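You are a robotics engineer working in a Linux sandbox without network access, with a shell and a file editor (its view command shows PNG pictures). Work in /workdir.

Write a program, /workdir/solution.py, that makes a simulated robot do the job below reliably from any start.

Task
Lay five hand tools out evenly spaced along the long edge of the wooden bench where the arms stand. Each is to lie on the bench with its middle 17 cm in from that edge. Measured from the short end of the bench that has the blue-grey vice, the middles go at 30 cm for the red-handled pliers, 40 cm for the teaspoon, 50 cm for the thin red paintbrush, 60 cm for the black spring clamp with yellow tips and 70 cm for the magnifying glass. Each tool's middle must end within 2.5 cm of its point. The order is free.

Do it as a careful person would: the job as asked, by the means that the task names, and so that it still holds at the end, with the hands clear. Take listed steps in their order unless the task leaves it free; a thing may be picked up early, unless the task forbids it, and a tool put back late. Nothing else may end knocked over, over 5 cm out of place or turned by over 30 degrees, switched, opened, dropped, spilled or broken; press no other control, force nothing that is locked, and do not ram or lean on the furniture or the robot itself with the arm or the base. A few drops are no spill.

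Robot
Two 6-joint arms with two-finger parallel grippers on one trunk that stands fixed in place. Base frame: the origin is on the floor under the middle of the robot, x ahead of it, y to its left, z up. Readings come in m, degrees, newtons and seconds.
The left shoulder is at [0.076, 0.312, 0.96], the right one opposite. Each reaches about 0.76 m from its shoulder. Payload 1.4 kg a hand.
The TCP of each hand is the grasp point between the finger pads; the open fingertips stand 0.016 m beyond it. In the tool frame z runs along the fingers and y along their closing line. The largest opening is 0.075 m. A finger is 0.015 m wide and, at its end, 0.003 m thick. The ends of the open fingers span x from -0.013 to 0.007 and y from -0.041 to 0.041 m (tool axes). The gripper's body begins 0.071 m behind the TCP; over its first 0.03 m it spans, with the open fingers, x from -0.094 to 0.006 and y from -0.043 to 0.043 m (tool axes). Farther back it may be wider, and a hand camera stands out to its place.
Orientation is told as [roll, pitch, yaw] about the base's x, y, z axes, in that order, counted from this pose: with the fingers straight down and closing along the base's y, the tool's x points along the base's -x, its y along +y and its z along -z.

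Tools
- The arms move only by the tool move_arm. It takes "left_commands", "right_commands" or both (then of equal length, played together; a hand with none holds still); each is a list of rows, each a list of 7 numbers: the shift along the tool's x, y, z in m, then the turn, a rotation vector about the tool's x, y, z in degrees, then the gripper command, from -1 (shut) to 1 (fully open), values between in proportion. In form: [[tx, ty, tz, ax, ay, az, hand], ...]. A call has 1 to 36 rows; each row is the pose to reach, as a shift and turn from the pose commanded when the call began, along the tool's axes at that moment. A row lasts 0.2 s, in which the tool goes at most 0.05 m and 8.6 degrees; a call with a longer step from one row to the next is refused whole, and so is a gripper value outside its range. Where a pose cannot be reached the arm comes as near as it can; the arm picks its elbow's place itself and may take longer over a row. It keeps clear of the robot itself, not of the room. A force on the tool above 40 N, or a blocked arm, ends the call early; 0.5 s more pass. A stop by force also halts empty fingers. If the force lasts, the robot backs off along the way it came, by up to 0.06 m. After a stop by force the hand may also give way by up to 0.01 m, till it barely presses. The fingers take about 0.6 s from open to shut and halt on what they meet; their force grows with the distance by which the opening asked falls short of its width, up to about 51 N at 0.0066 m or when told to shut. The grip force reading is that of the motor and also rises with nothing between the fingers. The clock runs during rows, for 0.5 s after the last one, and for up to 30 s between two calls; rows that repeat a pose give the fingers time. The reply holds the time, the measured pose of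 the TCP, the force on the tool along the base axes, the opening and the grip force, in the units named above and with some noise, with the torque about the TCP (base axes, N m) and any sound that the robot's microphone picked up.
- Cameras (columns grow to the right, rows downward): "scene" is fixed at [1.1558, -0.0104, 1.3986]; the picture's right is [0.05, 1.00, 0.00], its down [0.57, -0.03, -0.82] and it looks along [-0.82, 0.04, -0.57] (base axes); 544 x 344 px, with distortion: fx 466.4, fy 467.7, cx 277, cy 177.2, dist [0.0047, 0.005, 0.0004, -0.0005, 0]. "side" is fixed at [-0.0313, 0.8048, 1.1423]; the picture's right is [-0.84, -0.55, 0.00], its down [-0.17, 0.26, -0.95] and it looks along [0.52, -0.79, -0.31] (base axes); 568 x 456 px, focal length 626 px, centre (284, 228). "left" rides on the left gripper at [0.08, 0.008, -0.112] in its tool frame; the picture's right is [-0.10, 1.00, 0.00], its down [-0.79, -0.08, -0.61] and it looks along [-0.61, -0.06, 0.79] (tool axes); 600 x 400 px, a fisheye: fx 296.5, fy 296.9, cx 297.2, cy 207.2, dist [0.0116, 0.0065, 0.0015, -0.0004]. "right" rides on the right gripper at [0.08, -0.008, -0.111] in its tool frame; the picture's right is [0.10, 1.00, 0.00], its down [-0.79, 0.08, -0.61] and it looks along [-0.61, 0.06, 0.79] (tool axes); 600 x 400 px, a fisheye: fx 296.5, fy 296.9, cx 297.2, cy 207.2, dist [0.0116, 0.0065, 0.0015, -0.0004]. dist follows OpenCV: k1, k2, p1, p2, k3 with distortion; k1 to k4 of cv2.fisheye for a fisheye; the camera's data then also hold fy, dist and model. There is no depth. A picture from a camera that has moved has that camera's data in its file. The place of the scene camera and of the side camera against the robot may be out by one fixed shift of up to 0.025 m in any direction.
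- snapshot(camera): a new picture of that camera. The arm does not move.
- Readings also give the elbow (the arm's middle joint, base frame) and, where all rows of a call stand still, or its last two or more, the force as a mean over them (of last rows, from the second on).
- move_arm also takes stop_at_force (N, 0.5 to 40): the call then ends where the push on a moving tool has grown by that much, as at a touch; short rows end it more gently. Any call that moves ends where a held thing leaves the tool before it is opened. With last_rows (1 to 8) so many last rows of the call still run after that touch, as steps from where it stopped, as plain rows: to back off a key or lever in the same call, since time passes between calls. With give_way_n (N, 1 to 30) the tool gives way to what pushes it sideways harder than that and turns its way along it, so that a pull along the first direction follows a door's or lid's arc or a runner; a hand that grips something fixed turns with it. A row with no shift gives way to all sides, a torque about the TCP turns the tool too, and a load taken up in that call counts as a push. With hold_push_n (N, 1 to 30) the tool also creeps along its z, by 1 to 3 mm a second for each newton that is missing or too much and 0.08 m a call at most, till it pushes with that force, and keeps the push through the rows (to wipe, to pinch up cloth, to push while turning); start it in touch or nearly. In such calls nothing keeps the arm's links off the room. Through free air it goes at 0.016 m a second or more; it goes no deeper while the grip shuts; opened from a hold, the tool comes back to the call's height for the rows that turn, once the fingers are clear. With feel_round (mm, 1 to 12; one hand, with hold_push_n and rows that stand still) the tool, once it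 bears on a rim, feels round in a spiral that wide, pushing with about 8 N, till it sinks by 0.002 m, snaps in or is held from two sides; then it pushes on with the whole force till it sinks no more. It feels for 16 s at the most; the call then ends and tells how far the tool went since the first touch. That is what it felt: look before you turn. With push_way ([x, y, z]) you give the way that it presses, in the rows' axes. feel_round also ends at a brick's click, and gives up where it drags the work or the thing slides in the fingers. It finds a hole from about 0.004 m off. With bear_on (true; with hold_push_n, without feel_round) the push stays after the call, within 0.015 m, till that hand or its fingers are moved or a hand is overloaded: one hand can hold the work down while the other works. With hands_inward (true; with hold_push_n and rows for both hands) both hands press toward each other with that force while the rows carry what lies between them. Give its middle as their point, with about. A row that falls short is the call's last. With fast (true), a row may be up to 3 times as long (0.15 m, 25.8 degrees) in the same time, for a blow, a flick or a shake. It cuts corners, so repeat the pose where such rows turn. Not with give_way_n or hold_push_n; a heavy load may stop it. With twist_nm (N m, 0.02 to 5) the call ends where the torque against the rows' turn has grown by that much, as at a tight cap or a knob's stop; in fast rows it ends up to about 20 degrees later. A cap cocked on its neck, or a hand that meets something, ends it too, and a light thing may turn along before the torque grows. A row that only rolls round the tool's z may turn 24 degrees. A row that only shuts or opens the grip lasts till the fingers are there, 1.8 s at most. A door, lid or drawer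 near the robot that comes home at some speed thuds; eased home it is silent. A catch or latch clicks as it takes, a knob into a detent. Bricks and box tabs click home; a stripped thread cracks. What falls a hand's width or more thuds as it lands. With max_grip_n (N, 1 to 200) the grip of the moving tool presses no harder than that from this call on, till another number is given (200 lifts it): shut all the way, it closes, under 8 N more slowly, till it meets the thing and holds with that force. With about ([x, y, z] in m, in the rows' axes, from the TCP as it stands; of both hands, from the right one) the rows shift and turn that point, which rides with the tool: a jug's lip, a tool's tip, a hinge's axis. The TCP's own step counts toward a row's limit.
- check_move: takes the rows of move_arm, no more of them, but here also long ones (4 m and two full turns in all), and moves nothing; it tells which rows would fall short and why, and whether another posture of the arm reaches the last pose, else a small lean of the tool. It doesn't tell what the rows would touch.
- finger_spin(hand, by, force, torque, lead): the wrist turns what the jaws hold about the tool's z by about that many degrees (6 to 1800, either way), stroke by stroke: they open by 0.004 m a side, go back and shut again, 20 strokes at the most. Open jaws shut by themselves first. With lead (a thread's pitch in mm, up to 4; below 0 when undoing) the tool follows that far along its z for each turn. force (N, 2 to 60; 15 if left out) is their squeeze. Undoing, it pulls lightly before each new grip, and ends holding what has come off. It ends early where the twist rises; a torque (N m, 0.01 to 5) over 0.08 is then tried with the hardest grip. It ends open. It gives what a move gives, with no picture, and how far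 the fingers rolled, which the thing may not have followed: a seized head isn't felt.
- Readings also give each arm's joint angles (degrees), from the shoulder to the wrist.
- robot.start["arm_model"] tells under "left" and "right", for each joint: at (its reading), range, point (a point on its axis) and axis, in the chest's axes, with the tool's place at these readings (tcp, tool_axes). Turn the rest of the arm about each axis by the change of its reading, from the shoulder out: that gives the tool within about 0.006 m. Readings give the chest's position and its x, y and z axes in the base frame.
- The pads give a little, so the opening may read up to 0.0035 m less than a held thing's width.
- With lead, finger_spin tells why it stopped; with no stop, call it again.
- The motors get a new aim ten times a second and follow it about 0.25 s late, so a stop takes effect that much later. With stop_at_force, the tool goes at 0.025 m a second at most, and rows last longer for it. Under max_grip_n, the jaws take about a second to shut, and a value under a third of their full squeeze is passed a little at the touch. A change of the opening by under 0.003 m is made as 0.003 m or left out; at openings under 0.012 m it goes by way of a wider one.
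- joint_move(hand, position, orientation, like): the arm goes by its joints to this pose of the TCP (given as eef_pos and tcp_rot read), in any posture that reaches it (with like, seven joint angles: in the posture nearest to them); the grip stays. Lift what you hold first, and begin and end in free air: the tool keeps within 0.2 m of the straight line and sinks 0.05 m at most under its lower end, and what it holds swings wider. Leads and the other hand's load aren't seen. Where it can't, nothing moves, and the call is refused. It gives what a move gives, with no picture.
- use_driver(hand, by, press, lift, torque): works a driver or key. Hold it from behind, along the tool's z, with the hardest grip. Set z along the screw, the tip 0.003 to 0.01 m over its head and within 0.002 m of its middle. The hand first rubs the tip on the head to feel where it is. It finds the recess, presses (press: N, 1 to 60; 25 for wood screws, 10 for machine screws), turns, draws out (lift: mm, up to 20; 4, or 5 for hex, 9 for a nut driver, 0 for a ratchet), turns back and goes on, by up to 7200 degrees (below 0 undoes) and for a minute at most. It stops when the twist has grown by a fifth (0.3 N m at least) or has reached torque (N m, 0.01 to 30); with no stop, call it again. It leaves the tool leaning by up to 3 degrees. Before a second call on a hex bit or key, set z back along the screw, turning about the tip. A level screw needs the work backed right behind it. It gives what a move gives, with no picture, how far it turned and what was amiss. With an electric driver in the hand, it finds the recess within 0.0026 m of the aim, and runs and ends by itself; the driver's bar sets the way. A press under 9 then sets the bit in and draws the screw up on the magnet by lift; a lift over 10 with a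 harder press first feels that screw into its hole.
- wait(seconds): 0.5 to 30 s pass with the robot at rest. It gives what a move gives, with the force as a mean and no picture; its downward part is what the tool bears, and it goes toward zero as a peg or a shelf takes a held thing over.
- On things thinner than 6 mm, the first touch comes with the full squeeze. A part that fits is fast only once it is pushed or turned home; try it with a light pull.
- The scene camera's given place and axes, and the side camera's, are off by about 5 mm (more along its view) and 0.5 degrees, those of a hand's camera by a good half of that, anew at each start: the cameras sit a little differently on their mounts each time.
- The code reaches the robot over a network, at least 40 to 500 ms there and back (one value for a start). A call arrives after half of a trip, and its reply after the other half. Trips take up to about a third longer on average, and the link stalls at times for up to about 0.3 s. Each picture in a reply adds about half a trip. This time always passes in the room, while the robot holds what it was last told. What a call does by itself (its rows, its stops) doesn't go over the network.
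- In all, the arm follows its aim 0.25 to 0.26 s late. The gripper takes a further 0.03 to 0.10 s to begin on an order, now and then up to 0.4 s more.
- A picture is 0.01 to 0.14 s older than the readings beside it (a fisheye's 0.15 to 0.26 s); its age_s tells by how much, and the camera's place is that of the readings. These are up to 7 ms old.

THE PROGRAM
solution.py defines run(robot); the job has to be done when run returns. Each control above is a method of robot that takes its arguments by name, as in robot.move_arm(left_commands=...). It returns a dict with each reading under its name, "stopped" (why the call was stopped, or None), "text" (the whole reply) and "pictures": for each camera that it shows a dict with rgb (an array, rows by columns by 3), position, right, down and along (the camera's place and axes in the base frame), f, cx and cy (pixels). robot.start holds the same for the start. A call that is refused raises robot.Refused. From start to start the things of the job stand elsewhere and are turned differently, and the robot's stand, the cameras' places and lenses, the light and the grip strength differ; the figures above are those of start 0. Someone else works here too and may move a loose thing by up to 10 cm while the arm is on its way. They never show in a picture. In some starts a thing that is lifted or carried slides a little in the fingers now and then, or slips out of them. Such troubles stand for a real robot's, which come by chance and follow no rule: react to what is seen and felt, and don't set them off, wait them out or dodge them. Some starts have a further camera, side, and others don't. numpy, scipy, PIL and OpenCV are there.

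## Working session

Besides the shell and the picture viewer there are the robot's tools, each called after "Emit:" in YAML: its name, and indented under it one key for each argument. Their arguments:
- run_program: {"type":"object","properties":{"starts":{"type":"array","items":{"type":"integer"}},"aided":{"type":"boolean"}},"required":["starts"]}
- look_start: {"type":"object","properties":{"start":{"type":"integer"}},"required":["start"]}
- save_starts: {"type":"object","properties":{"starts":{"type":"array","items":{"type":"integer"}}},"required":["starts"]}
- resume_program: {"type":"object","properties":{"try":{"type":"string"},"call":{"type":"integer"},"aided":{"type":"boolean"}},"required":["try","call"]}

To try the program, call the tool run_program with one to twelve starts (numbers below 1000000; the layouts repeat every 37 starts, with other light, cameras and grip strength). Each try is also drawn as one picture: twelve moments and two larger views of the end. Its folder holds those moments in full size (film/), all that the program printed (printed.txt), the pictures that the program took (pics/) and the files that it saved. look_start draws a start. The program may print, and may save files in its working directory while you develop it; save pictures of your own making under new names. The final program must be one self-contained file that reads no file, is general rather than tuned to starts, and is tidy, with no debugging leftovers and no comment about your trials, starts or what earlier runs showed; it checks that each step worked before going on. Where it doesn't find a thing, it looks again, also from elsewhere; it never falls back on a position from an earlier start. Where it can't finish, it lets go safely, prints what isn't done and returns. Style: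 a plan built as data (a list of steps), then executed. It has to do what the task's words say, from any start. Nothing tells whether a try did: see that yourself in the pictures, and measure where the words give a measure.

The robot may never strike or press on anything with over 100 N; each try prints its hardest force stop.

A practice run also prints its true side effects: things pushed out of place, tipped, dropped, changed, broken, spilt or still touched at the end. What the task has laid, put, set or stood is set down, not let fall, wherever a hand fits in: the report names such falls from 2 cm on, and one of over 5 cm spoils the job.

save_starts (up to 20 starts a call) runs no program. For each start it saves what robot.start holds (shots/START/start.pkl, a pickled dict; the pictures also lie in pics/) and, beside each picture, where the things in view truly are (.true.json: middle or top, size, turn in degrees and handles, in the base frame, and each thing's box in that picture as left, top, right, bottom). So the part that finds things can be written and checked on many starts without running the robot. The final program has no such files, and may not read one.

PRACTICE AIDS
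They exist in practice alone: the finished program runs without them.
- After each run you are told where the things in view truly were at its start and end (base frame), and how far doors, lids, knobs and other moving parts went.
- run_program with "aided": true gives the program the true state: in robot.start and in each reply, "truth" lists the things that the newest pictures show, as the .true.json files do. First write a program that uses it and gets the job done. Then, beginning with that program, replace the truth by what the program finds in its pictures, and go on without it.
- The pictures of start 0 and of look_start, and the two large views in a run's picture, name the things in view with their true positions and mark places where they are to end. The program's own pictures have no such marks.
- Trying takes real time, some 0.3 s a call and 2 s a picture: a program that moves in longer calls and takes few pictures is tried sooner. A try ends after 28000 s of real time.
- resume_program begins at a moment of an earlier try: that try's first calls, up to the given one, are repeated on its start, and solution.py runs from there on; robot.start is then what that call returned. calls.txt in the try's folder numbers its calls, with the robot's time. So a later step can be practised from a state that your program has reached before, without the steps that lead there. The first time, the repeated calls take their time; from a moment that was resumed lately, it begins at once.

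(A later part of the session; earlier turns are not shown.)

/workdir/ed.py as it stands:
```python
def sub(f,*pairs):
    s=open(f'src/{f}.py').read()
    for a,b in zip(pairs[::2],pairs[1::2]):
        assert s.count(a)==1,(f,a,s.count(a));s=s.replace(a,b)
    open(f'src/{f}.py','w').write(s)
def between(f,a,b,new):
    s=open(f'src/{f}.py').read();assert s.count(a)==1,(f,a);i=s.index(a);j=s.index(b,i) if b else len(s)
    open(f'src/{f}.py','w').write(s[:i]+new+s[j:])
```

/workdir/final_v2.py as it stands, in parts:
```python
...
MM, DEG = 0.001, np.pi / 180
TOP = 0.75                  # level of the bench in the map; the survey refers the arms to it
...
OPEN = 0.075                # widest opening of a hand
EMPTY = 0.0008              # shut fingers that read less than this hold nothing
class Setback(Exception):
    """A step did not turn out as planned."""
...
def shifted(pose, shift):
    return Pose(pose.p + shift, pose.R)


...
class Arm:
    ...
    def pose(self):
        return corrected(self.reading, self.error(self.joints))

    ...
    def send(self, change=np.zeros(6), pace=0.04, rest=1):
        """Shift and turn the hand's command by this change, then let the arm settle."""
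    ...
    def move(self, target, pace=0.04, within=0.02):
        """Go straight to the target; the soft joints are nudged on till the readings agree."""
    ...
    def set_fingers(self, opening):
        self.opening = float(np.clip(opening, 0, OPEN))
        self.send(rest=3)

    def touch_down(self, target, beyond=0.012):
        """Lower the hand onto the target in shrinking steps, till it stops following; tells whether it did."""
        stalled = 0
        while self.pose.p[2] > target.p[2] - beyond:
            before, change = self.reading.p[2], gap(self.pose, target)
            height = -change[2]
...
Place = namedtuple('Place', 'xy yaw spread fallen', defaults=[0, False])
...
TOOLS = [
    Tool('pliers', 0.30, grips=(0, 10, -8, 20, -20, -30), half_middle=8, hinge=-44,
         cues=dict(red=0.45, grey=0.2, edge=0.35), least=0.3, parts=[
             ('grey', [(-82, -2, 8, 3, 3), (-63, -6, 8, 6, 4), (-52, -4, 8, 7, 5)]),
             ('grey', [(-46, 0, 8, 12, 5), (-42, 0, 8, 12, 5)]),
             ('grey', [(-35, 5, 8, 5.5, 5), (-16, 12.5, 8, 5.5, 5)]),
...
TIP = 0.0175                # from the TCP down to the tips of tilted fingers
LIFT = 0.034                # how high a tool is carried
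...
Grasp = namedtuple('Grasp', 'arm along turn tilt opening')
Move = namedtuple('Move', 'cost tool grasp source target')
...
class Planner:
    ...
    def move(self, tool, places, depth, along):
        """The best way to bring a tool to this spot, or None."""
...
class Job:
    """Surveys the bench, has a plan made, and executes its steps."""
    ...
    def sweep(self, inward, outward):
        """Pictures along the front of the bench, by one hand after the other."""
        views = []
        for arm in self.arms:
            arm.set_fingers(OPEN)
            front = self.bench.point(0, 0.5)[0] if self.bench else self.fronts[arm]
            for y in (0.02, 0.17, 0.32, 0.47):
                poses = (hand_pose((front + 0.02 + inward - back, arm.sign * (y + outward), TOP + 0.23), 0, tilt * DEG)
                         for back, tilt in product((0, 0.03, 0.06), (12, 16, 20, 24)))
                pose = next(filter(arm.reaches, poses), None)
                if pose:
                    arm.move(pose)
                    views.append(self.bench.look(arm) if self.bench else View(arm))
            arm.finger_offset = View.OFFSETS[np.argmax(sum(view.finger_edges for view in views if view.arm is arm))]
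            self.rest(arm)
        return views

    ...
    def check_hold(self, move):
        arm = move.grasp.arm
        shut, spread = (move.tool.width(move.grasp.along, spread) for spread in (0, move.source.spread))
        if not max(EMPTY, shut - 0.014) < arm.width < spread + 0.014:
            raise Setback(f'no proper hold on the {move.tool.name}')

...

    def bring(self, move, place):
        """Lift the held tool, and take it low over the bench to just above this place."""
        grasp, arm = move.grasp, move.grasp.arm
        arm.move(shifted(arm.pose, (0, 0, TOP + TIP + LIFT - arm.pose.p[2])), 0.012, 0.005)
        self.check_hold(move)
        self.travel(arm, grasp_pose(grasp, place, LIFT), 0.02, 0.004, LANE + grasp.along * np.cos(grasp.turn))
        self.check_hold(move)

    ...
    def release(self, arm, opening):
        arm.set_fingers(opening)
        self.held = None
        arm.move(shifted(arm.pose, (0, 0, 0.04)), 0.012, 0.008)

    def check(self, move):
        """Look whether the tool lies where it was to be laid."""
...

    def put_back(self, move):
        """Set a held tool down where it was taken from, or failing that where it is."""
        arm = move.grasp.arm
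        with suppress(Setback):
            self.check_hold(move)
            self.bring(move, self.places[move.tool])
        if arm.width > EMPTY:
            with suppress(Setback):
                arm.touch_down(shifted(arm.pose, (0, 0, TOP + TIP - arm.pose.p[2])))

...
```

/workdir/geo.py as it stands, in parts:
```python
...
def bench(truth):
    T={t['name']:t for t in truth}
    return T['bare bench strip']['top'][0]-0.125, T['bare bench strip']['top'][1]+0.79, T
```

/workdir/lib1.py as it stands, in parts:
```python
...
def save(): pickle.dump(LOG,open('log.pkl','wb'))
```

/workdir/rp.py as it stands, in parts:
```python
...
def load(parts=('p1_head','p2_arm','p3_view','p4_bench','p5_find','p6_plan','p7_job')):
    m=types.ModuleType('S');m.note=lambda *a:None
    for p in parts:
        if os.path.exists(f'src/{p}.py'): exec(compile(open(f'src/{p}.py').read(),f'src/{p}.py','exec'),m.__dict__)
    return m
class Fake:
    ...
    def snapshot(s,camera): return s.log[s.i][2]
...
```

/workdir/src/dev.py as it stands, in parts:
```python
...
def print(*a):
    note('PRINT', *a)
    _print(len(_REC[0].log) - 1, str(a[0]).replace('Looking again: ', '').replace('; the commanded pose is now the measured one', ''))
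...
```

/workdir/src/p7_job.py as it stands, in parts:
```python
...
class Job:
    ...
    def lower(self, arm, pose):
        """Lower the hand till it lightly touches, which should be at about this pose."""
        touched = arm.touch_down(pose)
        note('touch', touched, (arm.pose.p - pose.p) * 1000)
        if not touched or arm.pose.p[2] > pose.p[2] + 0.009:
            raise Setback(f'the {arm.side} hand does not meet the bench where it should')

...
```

Emit:
run_program:
  starts: [333010,333050,333090,333128,333152,333196]

```text
start 333010: the program ran to its end; ended at 299 s after 211 calls; force stops 0; side effects: none; picture: runs/032_start333010/film.png
truly, at the start (base frame, m): pliers middle [0.501, 0.341, 0.758], turned 160.0 degrees; bare bench strip top [0.455, -0.2, 0.75], turned 90.0 degrees; teaspoon middle [0.518, 0.149, 0.757], turned -165.0 degrees; flux brush middle [0.485, 0.007, 0.753], turned 160.0 degrees; spring clamp middle [0.484, -0.104, 0.763], turned -165.0 degrees; magnifying glass middle [0.449, -0.262, 0.759], turned -145.0 degrees; butane can middle [0.63, 0.25, 0.833], turned 90.0 degrees; lilac case lid middle [0.672, -0.046, 0.822], turned to -0.0 degrees (shut 0.0, open 105.0); lilac case middle [0.672, -0.046, 0.784], turned 90.0 degrees; ring cone middle [0.65, 0.35, 0.789], turned 90.0 degrees
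truly, at the end (base frame, m): pliers middle [0.493, 0.294, 0.758], turned 180.0 degrees; bare bench strip top [0.455, -0.2, 0.75], turned 90.0 degrees; teaspoon middle [0.498, 0.19, 0.757], turned 180.0 degrees; flux brush middle [0.495, 0.091, 0.753], turned -180.0 degrees; spring clamp middle [0.499, -0.019, 0.763], turned 179.0 degrees; magnifying glass middle [0.489, -0.109, 0.759], turned -178.0 degrees; butane can middle [0.63, 0.25, 0.833], turned 90.0 degrees; ring cone middle [0.65, 0.35, 0.789], turned 90.0 degrees
truly, parts that move: lilac case lid turns from 0 (shut) to 105 (open) degrees: -0 at the start, -0 to -0 on the way, -0 at the end; torch igniter button slides from 0 (shut) to 5 (open) mm: -0 at the start, -0 to -0 on the way, -0 at the end; vice jaw slides from 0 (shut) to 38 (open) mm: 0 at the start, 0 to 0 on the way, 0 at the end; torch gas knob turns from 0 (shut) to 120 (open) degrees: 0 at the start, 0 to 0 on the way, 0 at the end; third hand swivel turns from -80 (shut) to 80 (open) degrees: 0 at the start, 0 to 0 on the way, 0 at the end; third hand arm turns from -25 (shut) to 50 (open) degrees: 0 at the start, 0 to 0 on the way, 0 at the end; third hand jaw turns from 0 (shut) to 10 (open) degrees: -0 at the start, -0 to -0 on the way, -0 at the end; vice crank turns from 0 (shut) to 3420 (open) degrees: 0 at the start, 0 to 0 on the way, 0 at the end
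Done: all five tools lie in the row.

start 333050: the program ran to its end; ended at 346 s after 234 calls; force stops 0; side effects: none; picture: runs/032_start333050/film.png
truly, at the start (base frame, m): pliers middle [0.533, 0.267, 0.758], turned 160.0 degrees; bare bench strip top [0.505, -0.15, 0.75], turned 90.0 degrees; teaspoon middle [0.545, 0.148, 0.757], turned -165.0 degrees; flux brush middle [0.546, 0.045, 0.753], turned 160.0 degrees; spring clamp middle [0.498, -0.066, 0.763], turned -165.0 degrees; magnifying glass middle [0.547, -0.27, 0.759], turned -145.0 degrees; lilac case lid middle [0.722, 0.003, 0.822], turned to -0.0 degrees (shut 0.0, open 105.0); steel heat shield middle [0.739, -0.145, 0.785], turned 90.0 degrees; lilac case middle [0.722, 0.003, 0.784], turned 90.0 degrees
truly, at the end (base frame, m): pliers middle [0.541, 0.342, 0.758], turned 180.0 degrees; bare bench strip top [0.505, -0.15, 0.75], turned 90.0 degrees; teaspoon middle [0.549, 0.239, 0.757], turned 180.0 degrees; flux brush middle [0.546, 0.138, 0.753], turned 180.0 degrees; spring clamp middle [0.551, 0.028, 0.763], turned -180.0 degrees; magnifying glass middle [0.541, -0.06, 0.759], turned -179.0 degrees; butane can middle [0.68, 0.3, 0.833], turned 90.0 degrees
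truly, parts that move: lilac case lid turns from 0 (shut) to 105 (open) degrees: -0 at the start, -0 to -0 on the way, -0 at the end; vice jaw slides from 0 (shut) to 38 (open) mm: 0 at the start, 0 to 0 on the way, 0 at the end; torch gas knob turns from 0 (shut) to 120 (open) degrees: 0 at the start, 0 to 0 on the way, 0 at the end; torch igniter button slides from 0 (shut) to 5 (open) mm: -0 at the start, -0 to -0 on the way, -0 at the end; third hand swivel turns from -80 (shut) to 80 (open) degrees: 0 at the start, 0 to 0 on the way, 0 at the end; third hand arm turns from -25 (shut) to 50 (open) degrees: 0 at the start, 0 to 0 on the way, 0 at the end; third hand jaw turns from 0 (shut) to 10 (open) degrees: -0 at the start, -0 to -0 on the way, -0 at the end
Looking again: the right arm was stopped: stopped in row 8 (right hand): the held thing left the tool; the commanded pose is now the measured one.
Done: all five tools lie in the row.

start 333090: the program ran to its end; ended at 460 s after 297 calls; force stops 0; side effects: pliers/arm is still touched; pliers is still touched; picture: runs/032_start333090/film.png
truly, at the start (base frame, m): pliers middle [0.475, 0.365, 0.758], turned 160.0 degrees; bare bench strip top [0.455, -0.15, 0.75], turned 90.0 degrees; teaspoon middle [0.571, 0.182, 0.757], turned -165.0 degrees; flux brush middle [0.459, 0.085, 0.753], turned 160.0 degrees; spring clamp middle [0.41, -0.063, 0.763], turned -165.0 degrees; magnifying glass middle [0.492, -0.23, 0.759], turned -145.0 degrees; lilac case lid middle [0.672, 0.003, 0.822], turned to -0.0 degrees (shut 0.0, open 105.0); steel heat shield middle [0.689, -0.145, 0.785], turned 90.0 degrees; lilac case middle [0.672, 0.003, 0.784], turned 90.0 degrees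; ring cone middle [0.65, 0.4, 0.789], turned 90.0 degrees
truly, at the end (base frame, m): pliers middle [0.261, 0.412, 0.967], turned -180.0 degrees; bare bench strip top [0.455, -0.15, 0.75], turned 90.0 degrees; teaspoon middle [0.505, 0.241, 0.757], turned 180.0 degrees; flux brush middle [0.487, 0.141, 0.753], turned 180.0 degrees; spring clamp middle [0.499, 0.029, 0.763], turned 180.0 degrees; magnifying glass middle [0.489, -0.06, 0.759], turned -179.0 degrees; butane can middle [0.63, 0.3, 0.833], turned 90.0 degrees; ring cone middle [0.65, 0.4, 0.789], turned 90.0 degrees; brush pot middle [0.66, -0.53, 0.792], turned 90.0 degrees
truly, parts that move: lilac case lid turns from 0 (shut) to 105 (open) degrees: -0 at the start, -0 to -0 on the way, -0 at the end; vice jaw slides from 0 (shut) to 38 (open) mm: 0 at the start, 0 to 0 on the way, 0 at the end; torch gas knob turns from 0 (shut) to 120 (open) degrees: 0 at the start, 0 to 0 on the way, 0 at the end; torch igniter button slides from 0 (shut) to 5 (open) mm: -0 at the start, -0 to -0 on the way, -0 at the end; third hand swivel turns from -80 (shut) to 80 (open) degrees: 0 at the start, 0 to 0 on the way, 0 at the end; third hand arm turns from -25 (shut) to 50 (open) degrees: 0 at the start, 0 to 0 on the way, 0 at the end; third hand jaw turns from 0 (shut) to 10 (open) degrees: -0 at the start, -0 to -0 on the way, -0 at the end; vice crank turns from 0 (shut) to 3420 (open) degrees: 0 at the start, 0 to 0 on the way, 0 at the end
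Looking again: the right arm was stopped: stopped in row 4 (right hand): the held thing left the tool; the commanded pose is now the measured one.
Looking again: the left arm was stopped: stopped in row 3 (left hand): the held thing left the tool; the commanded pose is now the measured one.
Not done: pliers not found.

start 333128: the program ran to its end; ended at 258 s after 206 calls; force stops 0; side effects: none; picture: runs/032_start333128/film.png
truly, at the start (base frame, m): pliers middle [0.548, 0.248, 0.758], turned 160.0 degrees; bare bench strip top [0.505, -0.2, 0.75], turned 90.0 degrees; teaspoon middle [0.554, 0.062, 0.757], turned -165.0 degrees; flux brush middle [0.503, -0.016, 0.753], turned 160.0 degrees; spring clamp middle [0.517, -0.127, 0.763], turned -165.0 degrees; magnifying glass middle [0.51, -0.346, 0.759], turned -145.0 degrees; lilac case lid middle [0.722, -0.047, 0.822], turned to -0.0 degrees (shut 0.0, open 105.0); steel heat shield middle [0.739, -0.195, 0.785], turned 90.0 degrees
truly, at the end (base frame, m): pliers middle [0.545, 0.293, 0.758], turned -180.0 degrees; bare bench strip top [0.505, -0.2, 0.75], turned 90.0 degrees; teaspoon middle [0.546, 0.189, 0.757], turned 180.0 degrees; flux brush middle [0.552, 0.09, 0.753], turned 180.0 degrees; spring clamp middle [0.548, -0.019, 0.763], turned 179.0 degrees; magnifying glass middle [0.546, -0.108, 0.759], turned -180.0 degrees
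truly, parts that move: lilac case lid turns from 0 (shut) to 105 (open) degrees: -0 at the start, -0 to -0 on the way, -0 at the end; vice jaw slides from 0 (shut) to 38 (open) mm: 0 at the start, 0 to 0 on the way, 0 at the end; torch igniter button slides from 0 (shut) to 5 (open) mm: -0 at the start, -0 to -0 on the way, -0 at the end; vice crank turns from 0 (shut) to 3420 (open) degrees: 0 at the start, 0 to 0 on the way, 0 at the end; torch gas knob turns from 0 (shut) to 120 (open) degrees: 0 at the start, 0 to 0 on the way, 0 at the end; third hand swivel turns from -80 (shut) to 80 (open) degrees: 0 at the start, 0 to 0 on the way, 0 at the end; third hand arm turns from -25 (shut) to 50 (open) degrees: 0 at the start, 0 to 0 on the way, 0 at the end; third hand jaw turns from 0 (shut) to 10 (open) degrees: -0 at the start, -0 to -0 on the way, -0 at the end
Done: all five tools lie in the row.

start 333152: the program ran to its end; ended at 316 s after 226 calls; force stops 0; side effects: none; picture: runs/032_start333152/film.png
truly, at the start (base frame, m): pliers middle [0.455, 0.214, 0.758], turned 160.0 degrees; bare bench strip top [0.455, -0.25, 0.75], turned 90.0 degrees; teaspoon middle [0.433, 0.037, 0.757], turned -165.0 degrees; flux brush middle [0.507, -0.06, 0.753], turned 160.0 degrees; spring clamp middle [0.413, -0.19, 0.763], turned -165.0 degrees; magnifying glass middle [0.512, -0.399, 0.759], turned -145.0 degrees; lilac case lid middle [0.672, -0.097, 0.822], turned to -0.0 degrees (shut 0.0, open 105.0); steel heat shield middle [0.689, -0.245, 0.785], turned 90.0 degrees; lilac case middle [0.672, -0.097, 0.784], turned 90.0 degrees
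truly, at the end (base frame, m): pliers middle [0.496, 0.242, 0.758], turned 180.0 degrees; bare bench strip top [0.455, -0.25, 0.75], turned 90.0 degrees; teaspoon middle [0.496, 0.141, 0.757], turned 179.0 degrees; flux brush middle [0.499, 0.04, 0.753], turned -180.0 degrees; spring clamp middle [0.498, -0.07, 0.763], turned 180.0 degrees; magnifying glass middle [0.489, -0.159, 0.759], turned -180.0 degrees; butane can middle [0.63, 0.2, 0.833], turned 90.0 degrees; ring cone middle [0.65, 0.3, 0.789], turned 90.0 degrees
truly, parts that move: lilac case lid turns from 0 (shut) to 105 (open) degrees: -0 at the start, -0 to -0 on the way, -0 at the end; vice jaw slides from 0 (shut) to 38 (open) mm: 0 at the start, 0 to 0 on the way, 0 at the end; torch gas knob turns from 0 (shut) to 120 (open) degrees: 0 at the start, 0 to 0 on the way, 0 at the end; torch igniter button slides from 0 (shut) to 5 (open) mm: -0 at the start, -0 to -0 on the way, -0 at the end; vice crank turns from 0 (shut) to 3420 (open) degrees: 0 at the start, 0 to 0 on the way, 0 at the end; third hand swivel turns from -80 (shut) to 80 (open) degrees: 0 at the start, 0 to 0 on the way, 0 at the end; third hand arm turns from -25 (shut) to 50 (open) degrees: 0 at the start, 0 to 0 on the way, 0 at the end; third hand jaw turns from 0 (shut) to 10 (open) degrees: -0 at the start, -0 to -0 on the way, -0 at the end
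Looking again: no magnifying glass at the expected place.
Done: all five tools lie in the row.

start 333196: the program ran to its end; ended at 302 s after 234 calls; force stops 0; side effects: none; picture: runs/032_start333196/film.png
truly, at the start (base frame, m): pliers middle [0.492, 0.224, 0.758], turned 160.0 degrees; bare bench strip top [0.455, -0.2, 0.75], turned 90.0 degrees; teaspoon middle [0.496, 0.105, 0.757], turned -165.0 degrees; flux brush middle [0.42, 0.014, 0.753], turned 160.0 degrees; spring clamp middle [0.441, -0.114, 0.763], turned -165.0 degrees; magnifying glass middle [0.496, -0.291, 0.759], turned -145.0 degrees; butane can middle [0.63, 0.25, 0.833], turned 90.0 degrees; ring cone middle [0.65, 0.35, 0.789], turned 90.0 degrees; lilac case lid middle [0.672, -0.046, 0.822], turned to -0.0 degrees (shut 0.0, open 105.0)
truly, at the end (base frame, m): pliers middle [0.497, 0.293, 0.758], turned 180.0 degrees; bare bench strip top [0.455, -0.2, 0.75], turned 90.0 degrees; teaspoon middle [0.497, 0.19, 0.757], turned -179.0 degrees; flux brush middle [0.501, 0.091, 0.753], turned -180.0 degrees; spring clamp middle [0.499, -0.019, 0.763], turned 179.0 degrees; magnifying glass middle [0.489, -0.107, 0.759], turned 180.0 degrees; butane can middle [0.63, 0.25, 0.833], turned 90.0 degrees; ring cone middle [0.65, 0.35, 0.789], turned 90.0 degrees
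truly, parts that move: lilac case lid turns from 0 (shut) to 105 (open) degrees: -0 at the start, -0 to -0 on the way, -0 at the end; vice jaw slides from 0 (shut) to 38 (open) mm: 0 at the start, 0 to 0 on the way, 0 at the end; third hand swivel turns from -80 (shut) to 80 (open) degrees: 0 at the start, 0 to 0 on the way, 0 at the end; torch gas knob turns from 0 (shut) to 120 (open) degrees: 0 at the start, 0 to 0 on the way, 0 at the end; torch igniter button slides from 0 (shut) to 5 (open) mm: -0 at the start, -0 to -0 on the way, -0 at the end; third hand arm turns from -25 (shut) to 50 (open) degrees: 0 at the start, 0 to 0 on the way, 0 at the end; third hand jaw turns from 0 (shut) to 10 (open) degrees: -0 at the start, -0 to -0 on the way, -0 at the end
Looking again: no magnifying glass at the expected place.
Done: all five tools lie in the row.
```

View /workdir/runs/032_start333090/film.png

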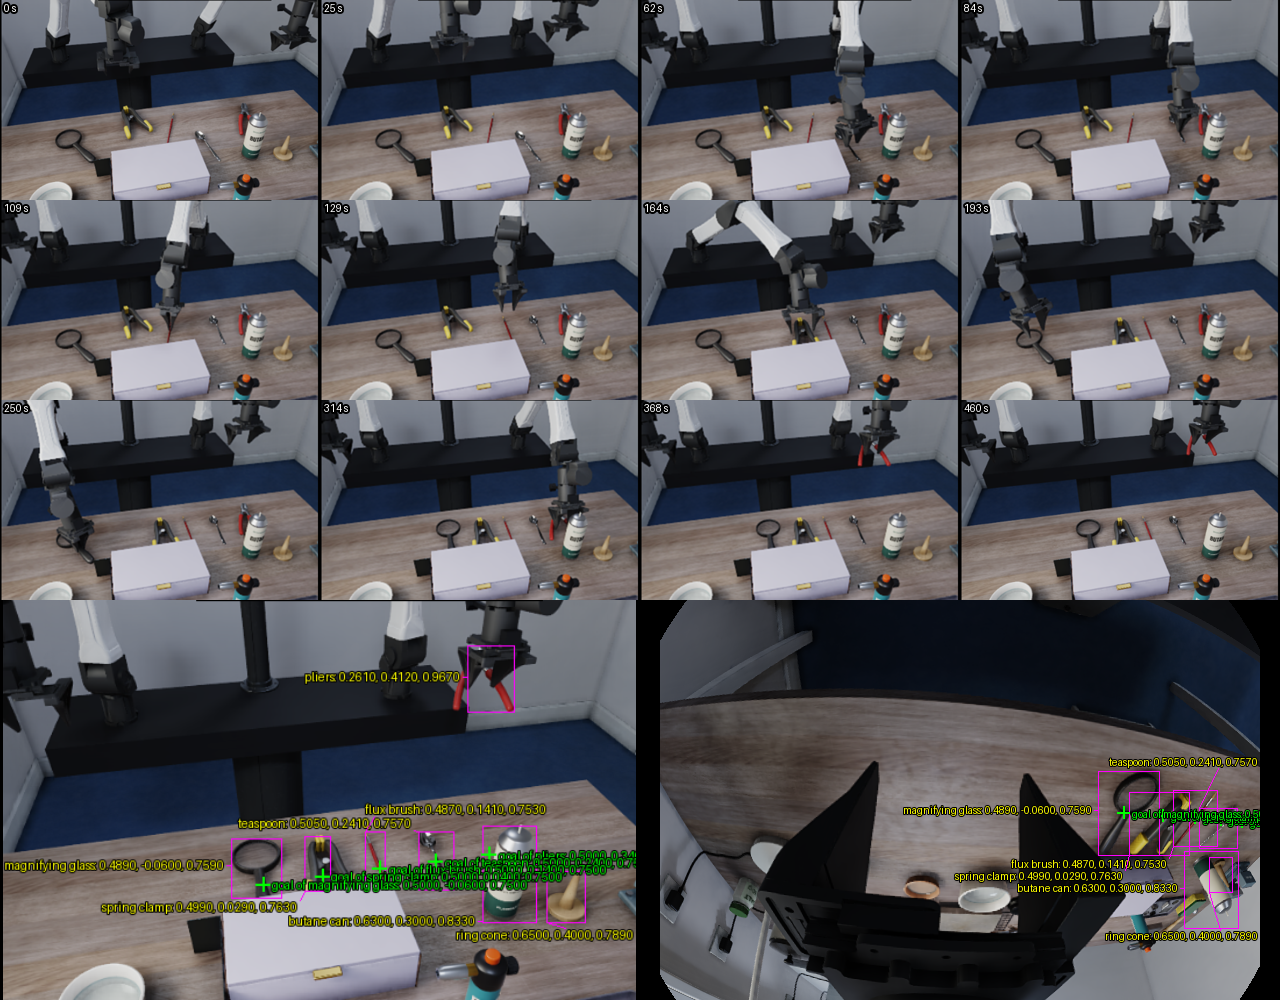

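```bash
cd /workdir && cat runs/032_start333090/calls.txt | tr '\n' ';' | sed 's/ s move_arm/m/g; s/ s snapshot/S/g'; echo; ls runs/032_start333090/pics | grep png | tr '\n' ' '; ls runs/032_start333090/film
```

```text
1 2.0m;2 4.8m;3 5.9m;4 6.1S;5 7.4m;6 7.6S;7 9.3m;8 12.3m;9 12.4S;10 14.2m;11 14.4S;12 16.2m;13 16.4S;14 18.2m;15 18.4S;16 20.3m;17 21.8m;18 24.7m;19 24.9S;20 26.8m;21 27.0S;22 28.8m;23 29.1S;24 30.9m;25 31.1S;26 32.9m;27 56.8m;28 58.3m;29 58.5S;30 60.5m;31 60.7S;32 62.5m;33 63.8m;34 64.9m;35 65.8m;36 66.8m;37 67.8m;38 68.7m;39 70.4m;40 71.9m;41 73.4m;42 75.5m;43 77.2m;44 78.8m;45 79.9m;46 81.3m;47 82.4m;48 83.3m;49 84.2m;50 85.2m;51 86.1m;52 87.0m;53 88.0m;54 90.1m;55 91.9m;56 93.2m;57 94.5m;58 94.7S;59 97.0m;60 97.3S;61 99.6m;62 99.9S;63 101.7m;64 103.0m;65 104.0m;66 104.9m;67 105.8m;68 106.7m;69 107.6m;70 109.3m;71 110.8m;72 112.1m;73 114.0m;74 115.3m;75 116.4m;76 117.7m;77 118.8m;78 119.7m;79 120.6m;80 121.5m;81 122.5m;82 124.8m;83 126.5m;84 127.8m;85 129.1m;86 129.3S;87 132.6m;88 135.4m;89 135.6S;90 137.9m;91 138.1S;92 140.1m;93 141.4m;94 142.6m;95 143.6m;96 144.5m;97 145.4m;98 146.3m;99 148.0m;100 149.4m;101 150.8m;102 152.9m;103 154.0m;104 155.4m;105 156.7m;106 157.8m;107 158.7m;108 159.6m;109 160.5m;110 161.5m;111 163.6m;112 165.4m;113 166.7m;114 168.0m;115 168.2S;116 171.5m;117 171.7S;118 173.9m;119 175.0m;120 175.2S;121 177.3m;122 178.7m;123 179.8m;124 180.7m;125 181.6m;126 182.6m;127 183.5m;128 184.4m;129 186.2m;130 187.7m;131 189.8m;132 191.7m;133 193.4m;134 194.5m;135 196.8m;136 198.5m;137 201.9m;138 202.1S;139 204.2m;140 204.4S;141 206.5m;142 206.7S;143 208.8m;144 208.9S;145 210.8m;146 212.5m;147 215.8m;148 216.1S;149 218.1m;150 218.3S;151 220.4m;152 220.7S;153 222.8m;154 223.0S;155 224.9m;156 236.8m;157 237.0S;158 239.3m;159 239.5S;160 241.5m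;161 242.9m;162 244.0m;163 244.9m;164 245.8m;165 246.7m;166 247.7m;167 248.6m;168 250.3m;169 251.8m;170 253.3m;171 254.7m;172 257.4m;173 258.8m;174 260.1m;175 261.3m;176 262.4m;177 263.3m;178 264.2m;179 265.2m;180 266.1m;181 268.2m;182 270.0m;183 271.3m;184 272.7m;185 272.9S;186 276.8m;187 278.9m;188 279.1S;189 281.4m;190 281.6S;191 283.5m;192 284.6m;193 285.8m;194 286.7m;195 287.6m;196 288.6m;197 289.5m;198 291.2m;199 292.7m;200 294.2m;201 296.3m;202 297.7m;203 298.8m;204 300.4m;205 301.5m;206 302.6m;207 303.5m;208 304.4m;209 305.4m;210 306.2m;211 307.2m;212 313.9m;213 315.7m;214 317.2m;215 318.5m;216 319.8m;217 322.1m;218 323.6m;219 326.1m;220 326.4S;221 328.4m;222 328.6S;223 330.8m;224 331.0S;225 333.1m;226 333.3S;227 335.5m;228 337.2m;229 339.7m;230 339.9S;231 342.1m;232 342.4S;233 344.4m;234 344.7S;235 346.8m;236 347.0S;237 349.3m;238 360.0m;239 362.9m;240 363.1S;241 365.2m;242 365.4S;243 367.5m;244 367.7S;245 369.8m;246 369.9S;247 371.8m;248 373.3m;249 376.3m;250 376.5S;251 378.6m;252 378.8S;253 381.0m;254 381.4S;255 383.5m;256 383.7S;257 385.6m;258 396.8m;259 400.1m;260 400.3S;261 402.4m;262 402.6S;263 404.7m;264 404.9S;265 407.0m;266 407.2S;267 409.1m;268 410.6m;269 413.9m;270 414.2S;271 416.3m;272 416.5S;273 418.7m;274 418.9S;275 421.0m;276 421.2S;277 423.2m;278 434.3m;279 436.8m;280 437.0S;281 439.1m;282 439.3S;283 441.4m;284 441.6S;285 443.7m;286 443.9S;287 446.1m;288 447.6m;289 450.1m;290 450.3S;291 452.5m;292 452.7S;293 454.8m;294 455.0S;295 457.2m;296 457.5S;297 459.9m;
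000_left.png 000_right.png 000_scene.png 000_side.png 005_left.png 007_right.png 011_left.png 013_left.png 015_left.png 018_left.png 023_right.png 025_right.png 027_right.png 030_right.png 035_left.png 037_left.png 070_left.png 073_left.png 075_left.png 104_left.png 107_right.png 110_right.png 137_right.png 139_right.png 143_right.png 163_left.png 166_left.png 168_left.png 170_left.png 175_right.png 177_right.png 179_right.png 181_right.png 185_right.png 187_right.png 215_right.png 219_left.png 221_left.png 253_left.png 255_left.png 258_left.png 260_left.png 264_right.png 266_right.png 268_right.png 270_right.png 275_left.png 277_left.png 279_left.png 282_left.png 286_right.png 288_right.png 290_right.png 292_right.png 297_left.png 299_left.png 301_left.png 303_left.png 307_right.png 309_right.png 312_right.png 314_right.png 318_left.png 320_left.png 323_left.png 325_left.png 329_right.png 331_right.png 333_right.png 335_right.png 00_0s.png
01_25s.png
02_62s.png
03_84s.png
04_109s.png
05_129s.png
06_164s.png
07_193s.png
08_250s.png
09_314s.png
10_368s.png
11_460s.png
```

```bash
cd /workdir && cat > solution.py <<'EOF'
def run(robot):
    r = robot.start
    print(r['t'], r['left_eef_pos'], r['left_tcp_rot'], r['left_force'], r['left_gripper_width'], r['left_grasp_force'], r['stopped'])
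    print([l for l in r['text'].split('\n') if 'sound' in l.lower() or 'heard' in l.lower() or 'stop' in l.lower()])
    robot.snapshot(camera='left'); robot.snapshot(camera='side')
EOF
cp solution.py probe.py
python - <<'EOF'
from PIL import Image
d='runs/032_start333090/'
ims=[Image.open(d+p).convert('RGB') for p in ('pics/219_left.png','pics/221_left.png','pics/253_left.png','film/09_314s.png')]
W=Image.new('RGB',(1200,800))
for i,m in enumerate(ims): W.paste(m.resize((600,400)),((i%2)*600,(i//2)*400))
W.save('v1.png')
EOF
```

```text
(no output)
```

View /workdir/v1.png

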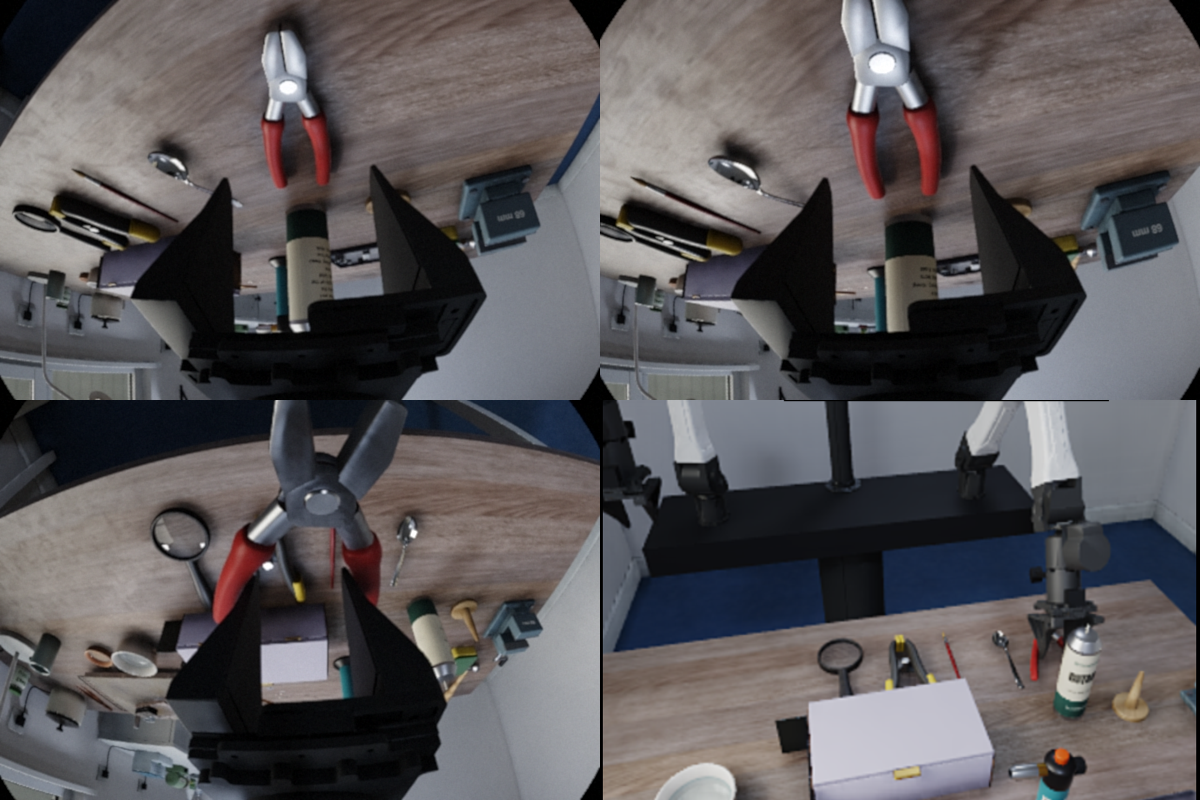

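Emit:
resume_program:
  try: "032_start333090"
  call: 211

```text
start 333090: the program ran to its end; ended at 308 s after 2 calls; force stops 0; side effects: none; picture: runs/033_start333090/film.png
truly, at the start (base frame, m): pliers middle [0.475, 0.365, 0.758], turned 160.0 degrees; bare bench strip top [0.455, -0.15, 0.75], turned 90.0 degrees; teaspoon middle [0.571, 0.182, 0.757], turned -165.0 degrees; flux brush middle [0.459, 0.085, 0.753], turned 160.0 degrees; spring clamp middle [0.41, -0.063, 0.763], turned -165.0 degrees; magnifying glass middle [0.492, -0.23, 0.759], turned -145.0 degrees; lilac case lid middle [0.672, 0.003, 0.822], turned to -0.0 degrees (shut 0.0, open 105.0); steel heat shield middle [0.689, -0.145, 0.785], turned 90.0 degrees; lilac case middle [0.672, 0.003, 0.784], turned 90.0 degrees; ring cone middle [0.65, 0.4, 0.789], turned 90.0 degrees
truly, at the end (base frame, m): pliers middle [0.493, 0.337, 0.758], turned 178.0 degrees; bare bench strip top [0.455, -0.15, 0.75], turned 90.0 degrees; teaspoon middle [0.505, 0.241, 0.757], turned 180.0 degrees; flux brush middle [0.487, 0.141, 0.753], turned 180.0 degrees; spring clamp middle [0.499, 0.029, 0.763], turned 180.0 degrees; magnifying glass middle [0.489, -0.06, 0.759], turned -179.0 degrees; butane can middle [0.63, 0.3, 0.833], turned 90.0 degrees; ring cone middle [0.65, 0.4, 0.789], turned 90.0 degrees; vice jaw middle [0.724, 0.54, 0.803], slid to 0.0 (shut 0.0, open 0.038); silver disc middle [0.837, 0.375, 0.755], turned 90.0 degrees; silver ingot middle [0.84, 0.33, 0.76], turned 170.0 degrees; wide silver ring middle [0.84, 0.28, 0.76], turned 90.0 degrees; butane blowtorch middle [0.815, 0.159, 0.821], turned 90.0 degrees; felt tray middle [0.86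, 0.33, 0.756], turned 90.0 degrees; torch gas knob middle [0.815, 0.2, 0.875], turned to 0.0 degrees (shut 0.0, open 120.0); sponge middle [0.85, 0.46, 0.766]
truly, parts that move: lilac case lid turns from 0 (shut) to 105 (open) degrees: -0 at the start, -0 to -0 on the way, -0 at the end; vice jaw slides from 0 (shut) to 38 (open) mm: 0 at the start, 0 to 0 on the way, 0 at the end; torch gas knob turns from 0 (shut) to 120 (open) degrees: 0 at the start, 0 to 0 on the way, 0 at the end; torch igniter button slides from 0 (shut) to 5 (open) mm: -0 at the start, -0 to -0 on the way, -0 at the end; third hand swivel turns from -80 (shut) to 80 (open) degrees: 0 at the start, 0 to 0 on the way, 0 at the end; third hand arm turns from -25 (shut) to 50 (open) degrees: 0 at the start, 0 to 0 on the way, 0 at the end; vice crank turns from 0 (shut) to 3420 (open) degrees: 0 at the start, 0 to 0 on the way, 0 at the end
307.2 [0.5076, 0.3378, 0.7704] [-0.1, -31.3, 1.2] [-3.6, -1.0, 6.6] 0.0 26.0 None
[]
```

Emit:
resume_program:
  try: "032_start333090"
  call: 212

```text
start 333090: the program ran to its end; ended at 315 s after 2 calls; force stops 0; side effects: pliers is still touched; pliers/arm is still touched; picture: runs/034_start333090/film.png
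truly, at the start (base frame, m): pliers middle [0.475, 0.365, 0.758], turned 160.0 degrees; bare bench strip top [0.455, -0.15, 0.75], turned 90.0 degrees; teaspoon middle [0.571, 0.182, 0.757], turned -165.0 degrees; flux brush middle [0.459, 0.085, 0.753], turned 160.0 degrees; spring clamp middle [0.41, -0.063, 0.763], turned -165.0 degrees; magnifying glass middle [0.492, -0.23, 0.759], turned -145.0 degrees; lilac case lid middle [0.672, 0.003, 0.822], turned to -0.0 degrees (shut 0.0, open 105.0); steel heat shield middle [0.689, -0.145, 0.785], turned 90.0 degrees; lilac case middle [0.672, 0.003, 0.784], turned 90.0 degrees; ring cone middle [0.65, 0.4, 0.789], turned 90.0 degrees
truly, at the end (base frame, m): pliers middle [0.495, 0.348, 0.758], turned -177.0 degrees; bare bench strip top [0.455, -0.15, 0.75], turned 90.0 degrees; teaspoon middle [0.505, 0.241, 0.757], turned 180.0 degrees; flux brush middle [0.487, 0.141, 0.753], turned 180.0 degrees; spring clamp middle [0.499, 0.029, 0.763], turned 180.0 degrees; magnifying glass middle [0.489, -0.06, 0.759], turned -179.0 degrees; butane can middle [0.63, 0.3, 0.833], turned 90.0 degrees; ring cone middle [0.65, 0.4, 0.789], turned 90.0 degrees; vice jaw middle [0.724, 0.54, 0.803], slid to 0.0 (shut 0.0, open 0.038); silver ingot middle [0.84, 0.33, 0.76], turned 170.0 degrees; silver disc middle [0.837, 0.375, 0.755], turned 90.0 degrees; wide silver ring middle [0.84, 0.28, 0.76], turned 90.0 degrees; butane blowtorch middle [0.815, 0.159, 0.821], turned 90.0 degrees; torch gas knob middle [0.815, 0.2, 0.875], turned to 0.0 degrees (shut 0.0, open 120.0); felt tray middle [0.86, 0.33, 0.756], turned 90.0 degrees; lilac case middle [0.672, 0.003, 0.784], turned 90.0 degrees
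truly, parts that move: lilac case lid turns from 0 (shut) to 105 (open) degrees: -0 at the start, -0 to -0 on the way, -0 at the end; vice jaw slides from 0 (shut) to 38 (open) mm: 0 at the start, 0 to 0 on the way, 0 at the end; torch gas knob turns from 0 (shut) to 120 (open) degrees: 0 at the start, 0 to 0 on the way, 0 at the end
313.9 [0.5093, 0.3293, 0.7725] [-2.2, -31.6, 1.4] [0.8, -1.7, 0.7] 0.0436 0.0 None
[]
```

Emit:
resume_program:
  try: "032_start333090"
  call: 204

```text
start 333090: the program ran to its end; ended at 301 s after 2 calls; force stops 0; side effects: none; picture: runs/035_start333090/film.png
truly, at the start (base frame, m): pliers middle [0.475, 0.365, 0.758], turned 160.0 degrees; bare bench strip top [0.455, -0.15, 0.75], turned 90.0 degrees; teaspoon middle [0.571, 0.182, 0.757], turned -165.0 degrees; flux brush middle [0.459, 0.085, 0.753], turned 160.0 degrees; spring clamp middle [0.41, -0.063, 0.763], turned -165.0 degrees; magnifying glass middle [0.492, -0.23, 0.759], turned -145.0 degrees; lilac case lid middle [0.672, 0.003, 0.822], turned to -0.0 degrees (shut 0.0, open 105.0); steel heat shield middle [0.689, -0.145, 0.785], turned 90.0 degrees; lilac case middle [0.672, 0.003, 0.784], turned 90.0 degrees; ring cone middle [0.65, 0.4, 0.789], turned 90.0 degrees
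truly, at the end (base frame, m): pliers middle [0.493, 0.337, 0.758], turned 178.0 degrees; bare bench strip top [0.455, -0.15, 0.75], turned 90.0 degrees; teaspoon middle [0.505, 0.241, 0.757], turned 180.0 degrees; flux brush middle [0.487, 0.141, 0.753], turned 180.0 degrees; spring clamp middle [0.499, 0.029, 0.763], turned 180.0 degrees; magnifying glass middle [0.489, -0.06, 0.759], turned -179.0 degrees; butane can middle [0.63, 0.3, 0.833], turned 90.0 degrees; ring cone middle [0.65, 0.4, 0.789], turned 90.0 degrees; vice jaw middle [0.724, 0.54, 0.803], slid to 0.0 (shut 0.0, open 0.038); silver disc middle [0.837, 0.375, 0.755], turned 90.0 degrees; silver ingot middle [0.84, 0.33, 0.76], turned 170.0 degrees; wide silver ring middle [0.84, 0.28, 0.76], turned 90.0 degrees; torch gas knob middle [0.815, 0.2, 0.875], turned to 0.0 degrees (shut 0.0, open 120.0); butane blowtorch middle [0.815, 0.159, 0.821], turned 90.0 degrees; felt tray middle [0.86, 0.33, 0.756], turned 90.0 degrees; torch igniter button middle [0.815, 0.175, 0.897], slid to -0.0 (shut 0.0, open 0.005)
truly, parts that move: lilac case lid turns from 0 (shut) to 105 (open) degrees: -0 at the start, -0 to -0 on the way, -0 at the end; vice jaw slides from 0 (shut) to 38 (open) mm: 0 at the start, 0 to 0 on the way, 0 at the end; torch gas knob turns from 0 (shut) to 120 (open) degrees: 0 at the start, 0 to 0 on the way, 0 at the end; torch igniter button slides from 0 (shut) to 5 (open) mm: -0 at the start, -0 to -0 on the way, -0 at the end; third hand swivel turns from -80 (shut) to 80 (open) degrees: 0 at the start, 0 to 0 on the way, 0 at the end; third hand arm turns from -25 (shut) to 50 (open) degrees: 0 at the start, 0 to 0 on the way, 0 at the end; vice crank turns from 0 (shut) to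 3420 (open) degrees: 0 at the start, 0 to 0 on the way, 0 at the end
300.4 [0.5079, 0.3379, 0.7969] [0.1, -31.3, 1.1] [-1.8, -0.8, 0.0] 0.0076 0.0 stopped in row 3 (left hand): the held thing left the tool; the commanded pose is now the measured one
['stopped in row 3 (left hand): the held thing left the tool; the commanded pose is now the measured one']
```

```bash
cd /workdir && python - <<'EOF'
import pickle,glob,os,numpy as np
for d in sorted(glob.glob('runs/0*')):
    if not os.path.exists(d+'/log.pkl') or int(d[5:8])<10: continue
    log=pickle.load(open(d+'/log.pkl','rb'))
    for i,(n,k,r) in enumerate(log):
        if n=='move_arm' and r['stopped'] and 'held' in r['stopped']:
            s='left' if 'left hand' in r['stopped'] else 'right'
            print(d[5:],i,r['stopped'][:18],[(round(q[s+'_gripper_width']*1000,1),round(q[s+'_grasp_force']),round(q[s+'_eef_pos'][2]*1000)) for _,_,q in log[i-1:i+3] if s+'_gripper_width' in q])
print(r['text'][:0]);
log=pickle.load(open('runs/016_start13/log.pkl','rb'));print(log[188][2]['text']);print(log[188][2].keys())
EOF
cat src/p7_job.py | sed -n '/def lower/,/def undone/p' | head -5; cat ed.py build.py
```

```text
011_start87 65 stopped in row 3 ( [(5.6, 57, 803), (0.0, 44, 807), (36.0, 0, 807), (36.0, 0, 838)]
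013_start16 71 stopped in row 5 ( [(6.0, 53, 771), (0.0, 41, 783), (36.0, 0, 782), (36.0, 0, 813)]
014_start87 39 stopped in row 4 ( [(5.8, 58, 778), (0.0, 44, 803), (36.0, 0, 803), (36.0, 0, 834)]
015_start8 178 stopped in row 8 ( [(5.5, 53, 806), (0.0, 41, 809), (35.0, 0, 808), (35.0, 0, 841)]
016_start10 105 stopped in row 3 ( [(54.5, 52, 793), (0.0, 40, 819), (74.8, 0, 819), (74.8, 0, 851)]
016_start10 232 stopped in row 4 ( [(53.4, 52, 790), (0.0, 36, 816), (75.1, 0, 816), (75.1, 0, 850)]
016_start10 273 stopped in row 4 ( [(55.1, 51, 815), (0.0, 40, 820), (74.8, 0, 819), (74.8, 0, 854)]
016_start13 188 stopped in row 4 ( [(47.5, 57, 770), (0.0, 43, 805), (74.8, 0, 805), (74.8, 0, 837)]

t: 270.5
left_eef_pos: [0.5122, 0.3285, 0.805]
left_tcp_rot: [-1.7, -21.9, 5.8]
left_force: [0.4, 0.1, 0.4]
left_moment: [0.01, -0.03, -0.01]
left_gripper_width: 0.0
left_grasp_force: 43.4
left_joint angles: [-4.1, 38.3, 0.0, 94.6, 25.2, 89.0, 1.6]
left_elbow: [0.2432, 0.313, 1.1669]
right_eef_pos: [0.264, -0.3816, 0.9776]
right_tcp_rot: [-0.7, -4.3, 1.1]
right_force: [0.6, 0.2, -0.4]
right_moment: [0.0, 0.05, 0.02]
right_gripper_width: 0.0439
right_grasp_force: 0.1
right_joint angles: [-18.6, -6.4, 0.0, 110.6, 71.6, 89.2, -19.6]
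right_elbow: [0.0509, -0.297, 1.2221]
left joints allow a turn about the tool's z of: [120.0, -120.0]
chest position: [0.0001, -0.0002, 0.9601]
chest axes: [[1.0, 0.0, 0.0], [0.0, 1.0, 0.0], [0.0, 0.0, 1.0]]
stopped in row 4 (left hand): the held thing left the tool; the commanded pose is now the measured one
dict_keys(['stopped', 'text', 't', 'left_eef_pos', 'left_tcp_rot', 'left_force', 'left_moment', 'left_gripper_width', 'left_grasp_force', 'left_joint angles', 'left_elbow', 'right_eef_pos', 'right_tcp_rot', 'right_force', 'right_moment', 'right_gripper_width', 'right_grasp_force', 'right_joint angles', 'right_elbow', "left joints allow a turn about the tool's z of", 'chest position', 'chest axes', 'stopped in row 4 (left hand)', 'truth', 'pictures'])
    def lower(self, arm, pose):
        """Lower the hand till it lightly touches, which should be at about this pose."""
        touched = arm.touch_down(pose)
        note('touch', touched, (arm.pose.p - pose.p) * 1000)
        if not touched or arm.pose.p[2] > pose.p[2] + 0.009:
def sub(f,*pairs):
    s=open(f'src/{f}.py').read()
    for a,b in zip(pairs[::2],pairs[1::2]):
        assert s.count(a)==1,(f,a,s.count(a));s=s.replace(a,b)
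    open(f'src/{f}.py','w').write(s)
def between(f,a,b,new):
    s=open(f'src/{f}.py').read();assert s.count(a)==1,(f,a);i=s.index(a);j=s.index(b,i) if b else len(s)
    open(f'src/{f}.py','w').write(s[:i]+new+s[j:])
import sys,re
s=''.join(open(f'src/{p}.py').read() for p in ('p1_head','p2_arm','p3_view','p4_bench','p5_find','p6_plan','p7_job'))
if sys.argv[1:]==['final']: s=re.sub(r'(?m)^ *note\(.*\n','',s)
else: s+=open('src/dev.py').read()
open('solution.py','w').write(s);compile(s,'solution.py','exec');print(len(s.splitlines()),'lines')
```

```bash
cd /workdir && cp -r src src_v2 && python - <<'EOF'
from ed import *
sub('p2_arm', '''        self.send(rest=3)
''', '''        self.send(rest=3)

    def holds(self):
        """Whether anything is between the fingers, once they have had the time to shut."""
        self.set_fingers(0)
        return self.width > EMPTY
''')
sub('p7_job', '''    def bring(self, move, place):
        """Lift the held tool, and take it low over the bench to just above this place."""
        grasp, arm = move.grasp, move.grasp.arm
        arm.move(shifted(arm.pose, (0, 0, TOP + TIP + LIFT - arm.pose.p[2])), 0.012, 0.005)
''', '''    def lift(self, arm):
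        arm.move(shifted(arm.pose, (0, 0, TOP + TIP + LIFT - arm.pose.p[2])), 0.012, 0.005)

    def bring(self, move, place):
        """Lift the held tool, and take it low over the bench to just above this place."""
        grasp, arm = move.grasp, move.grasp.arm
        self.lift(arm)
''', '''        arm.set_fingers(opening)
        self.held = None
''', '''        arm.set_fingers(opening)
        if arm.width < arm.opening - 0.01:
            raise Setback(f'the {arm.side} fingers do not open freely')
        self.held = None
''')
between('p7_job', '    def put_back(self, move):', '        for arm in self.arms:\n            if arm.pose.p[2] < TOP + 0.07', '''    def let_go(self, move):
        """Set a held tool down where it was taken from, or failing that where it is, and open the hand."""
        arm = move.grasp.arm
        if arm.holds() and arm.pose.p[2] > TOP + TIP + 0.009:
            with suppress(Setback):
                self.check_hold(move)
                self.bring(move, self.places[move.tool])
            with suppress(Setback):
                if arm.holds():
                    arm.touch_down(shifted(arm.pose, (0, 0, TOP + TIP - arm.pose.p[2])))
        if not arm.holds():
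            self.lift(arm)              # fingers that opened between two handles would hook the tool
        self.release(arm, max(move.grasp.opening, arm.width + 0.015))

    def clear_hands(self):
        """Let go safely of what is held, and take both hands away from the bench."""
        if self.held:
            self.let_go(self.held)
''')
EOF
python build.py final && diff final_v2.py solution.py; cp solution.py final_v3.py
cat >> solution.py <<'EOF'


def run(robot):
    job = Job(robot)
    arm = job.arms[0]
    arm.opening = 0
    place = Place(np.array([0.49, 0.34]), 0.0)
    job.places[TOOLS[0]] = place
    job.taken.add(TOOLS[0])
    job.held = Move(0, TOOLS[0], Grasp(arm, 0, 0, 28 * DEG, OPEN), place, place)
    job.clear_hands()
    print('cleared', arm.width, arm.pose.p)
    job.run()
EOF
```

```text
1139 lines
199a200,204
>     def holds(self):
>         """Whether anything is between the fingers, once they have had the time to shut."""
>         self.set_fingers(0)
>         return self.width > EMPTY
> 
1036a1042,1044
>     def lift(self, arm):
>         arm.move(shifted(arm.pose, (0, 0, TOP + TIP + LIFT - arm.pose.p[2])), 0.012, 0.005)
> 
1040c1048
<         arm.move(shifted(arm.pose, (0, 0, TOP + TIP + LIFT - arm.pose.p[2])), 0.012, 0.005)
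---
>         self.lift(arm)
1054a1063,1064
>         if arm.width < arm.opening - 0.01:
>             raise Setback(f'the {arm.side} fingers do not open freely')
1065,1066c1075,1076
<     def put_back(self, move):
<         """Set a held tool down where it was taken from, or failing that where it is."""
---
>     def let_go(self, move):
>         """Set a held tool down where it was taken from, or failing that where it is, and open the hand."""
1068,1071c1078,1081
<         with suppress(Setback):
<             self.check_hold(move)
<             self.bring(move, self.places[move.tool])
<         if arm.width > EMPTY:
---
>         if arm.holds() and arm.pose.p[2] > TOP + TIP + 0.009:
>             with suppress(Setback):
>                 self.check_hold(move)
>                 self.bring(move, self.places[move.tool])
1073c1083,1087
<                 arm.touch_down(shifted(arm.pose, (0, 0, TOP + TIP - arm.pose.p[2])))
---
>                 if arm.holds():
>                     arm.touch_down(shifted(arm.pose, (0, 0, TOP + TIP - arm.pose.p[2])))
>         if not arm.holds():
>             self.lift(arm)              # fingers that opened between two handles would hook the tool
>         self.release(arm, max(move.grasp.opening, arm.width + 0.015))
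1078,1081c1092
<             arm = self.held.grasp.arm
<             if arm.width > EMPTY and arm.pose.p[2] > TOP + TIP + 0.009:
<                 self.put_back(self.held)
<             self.release(arm, max(self.held.grasp.opening, arm.width + 0.015))
---
>             self.let_go(self.held)
```

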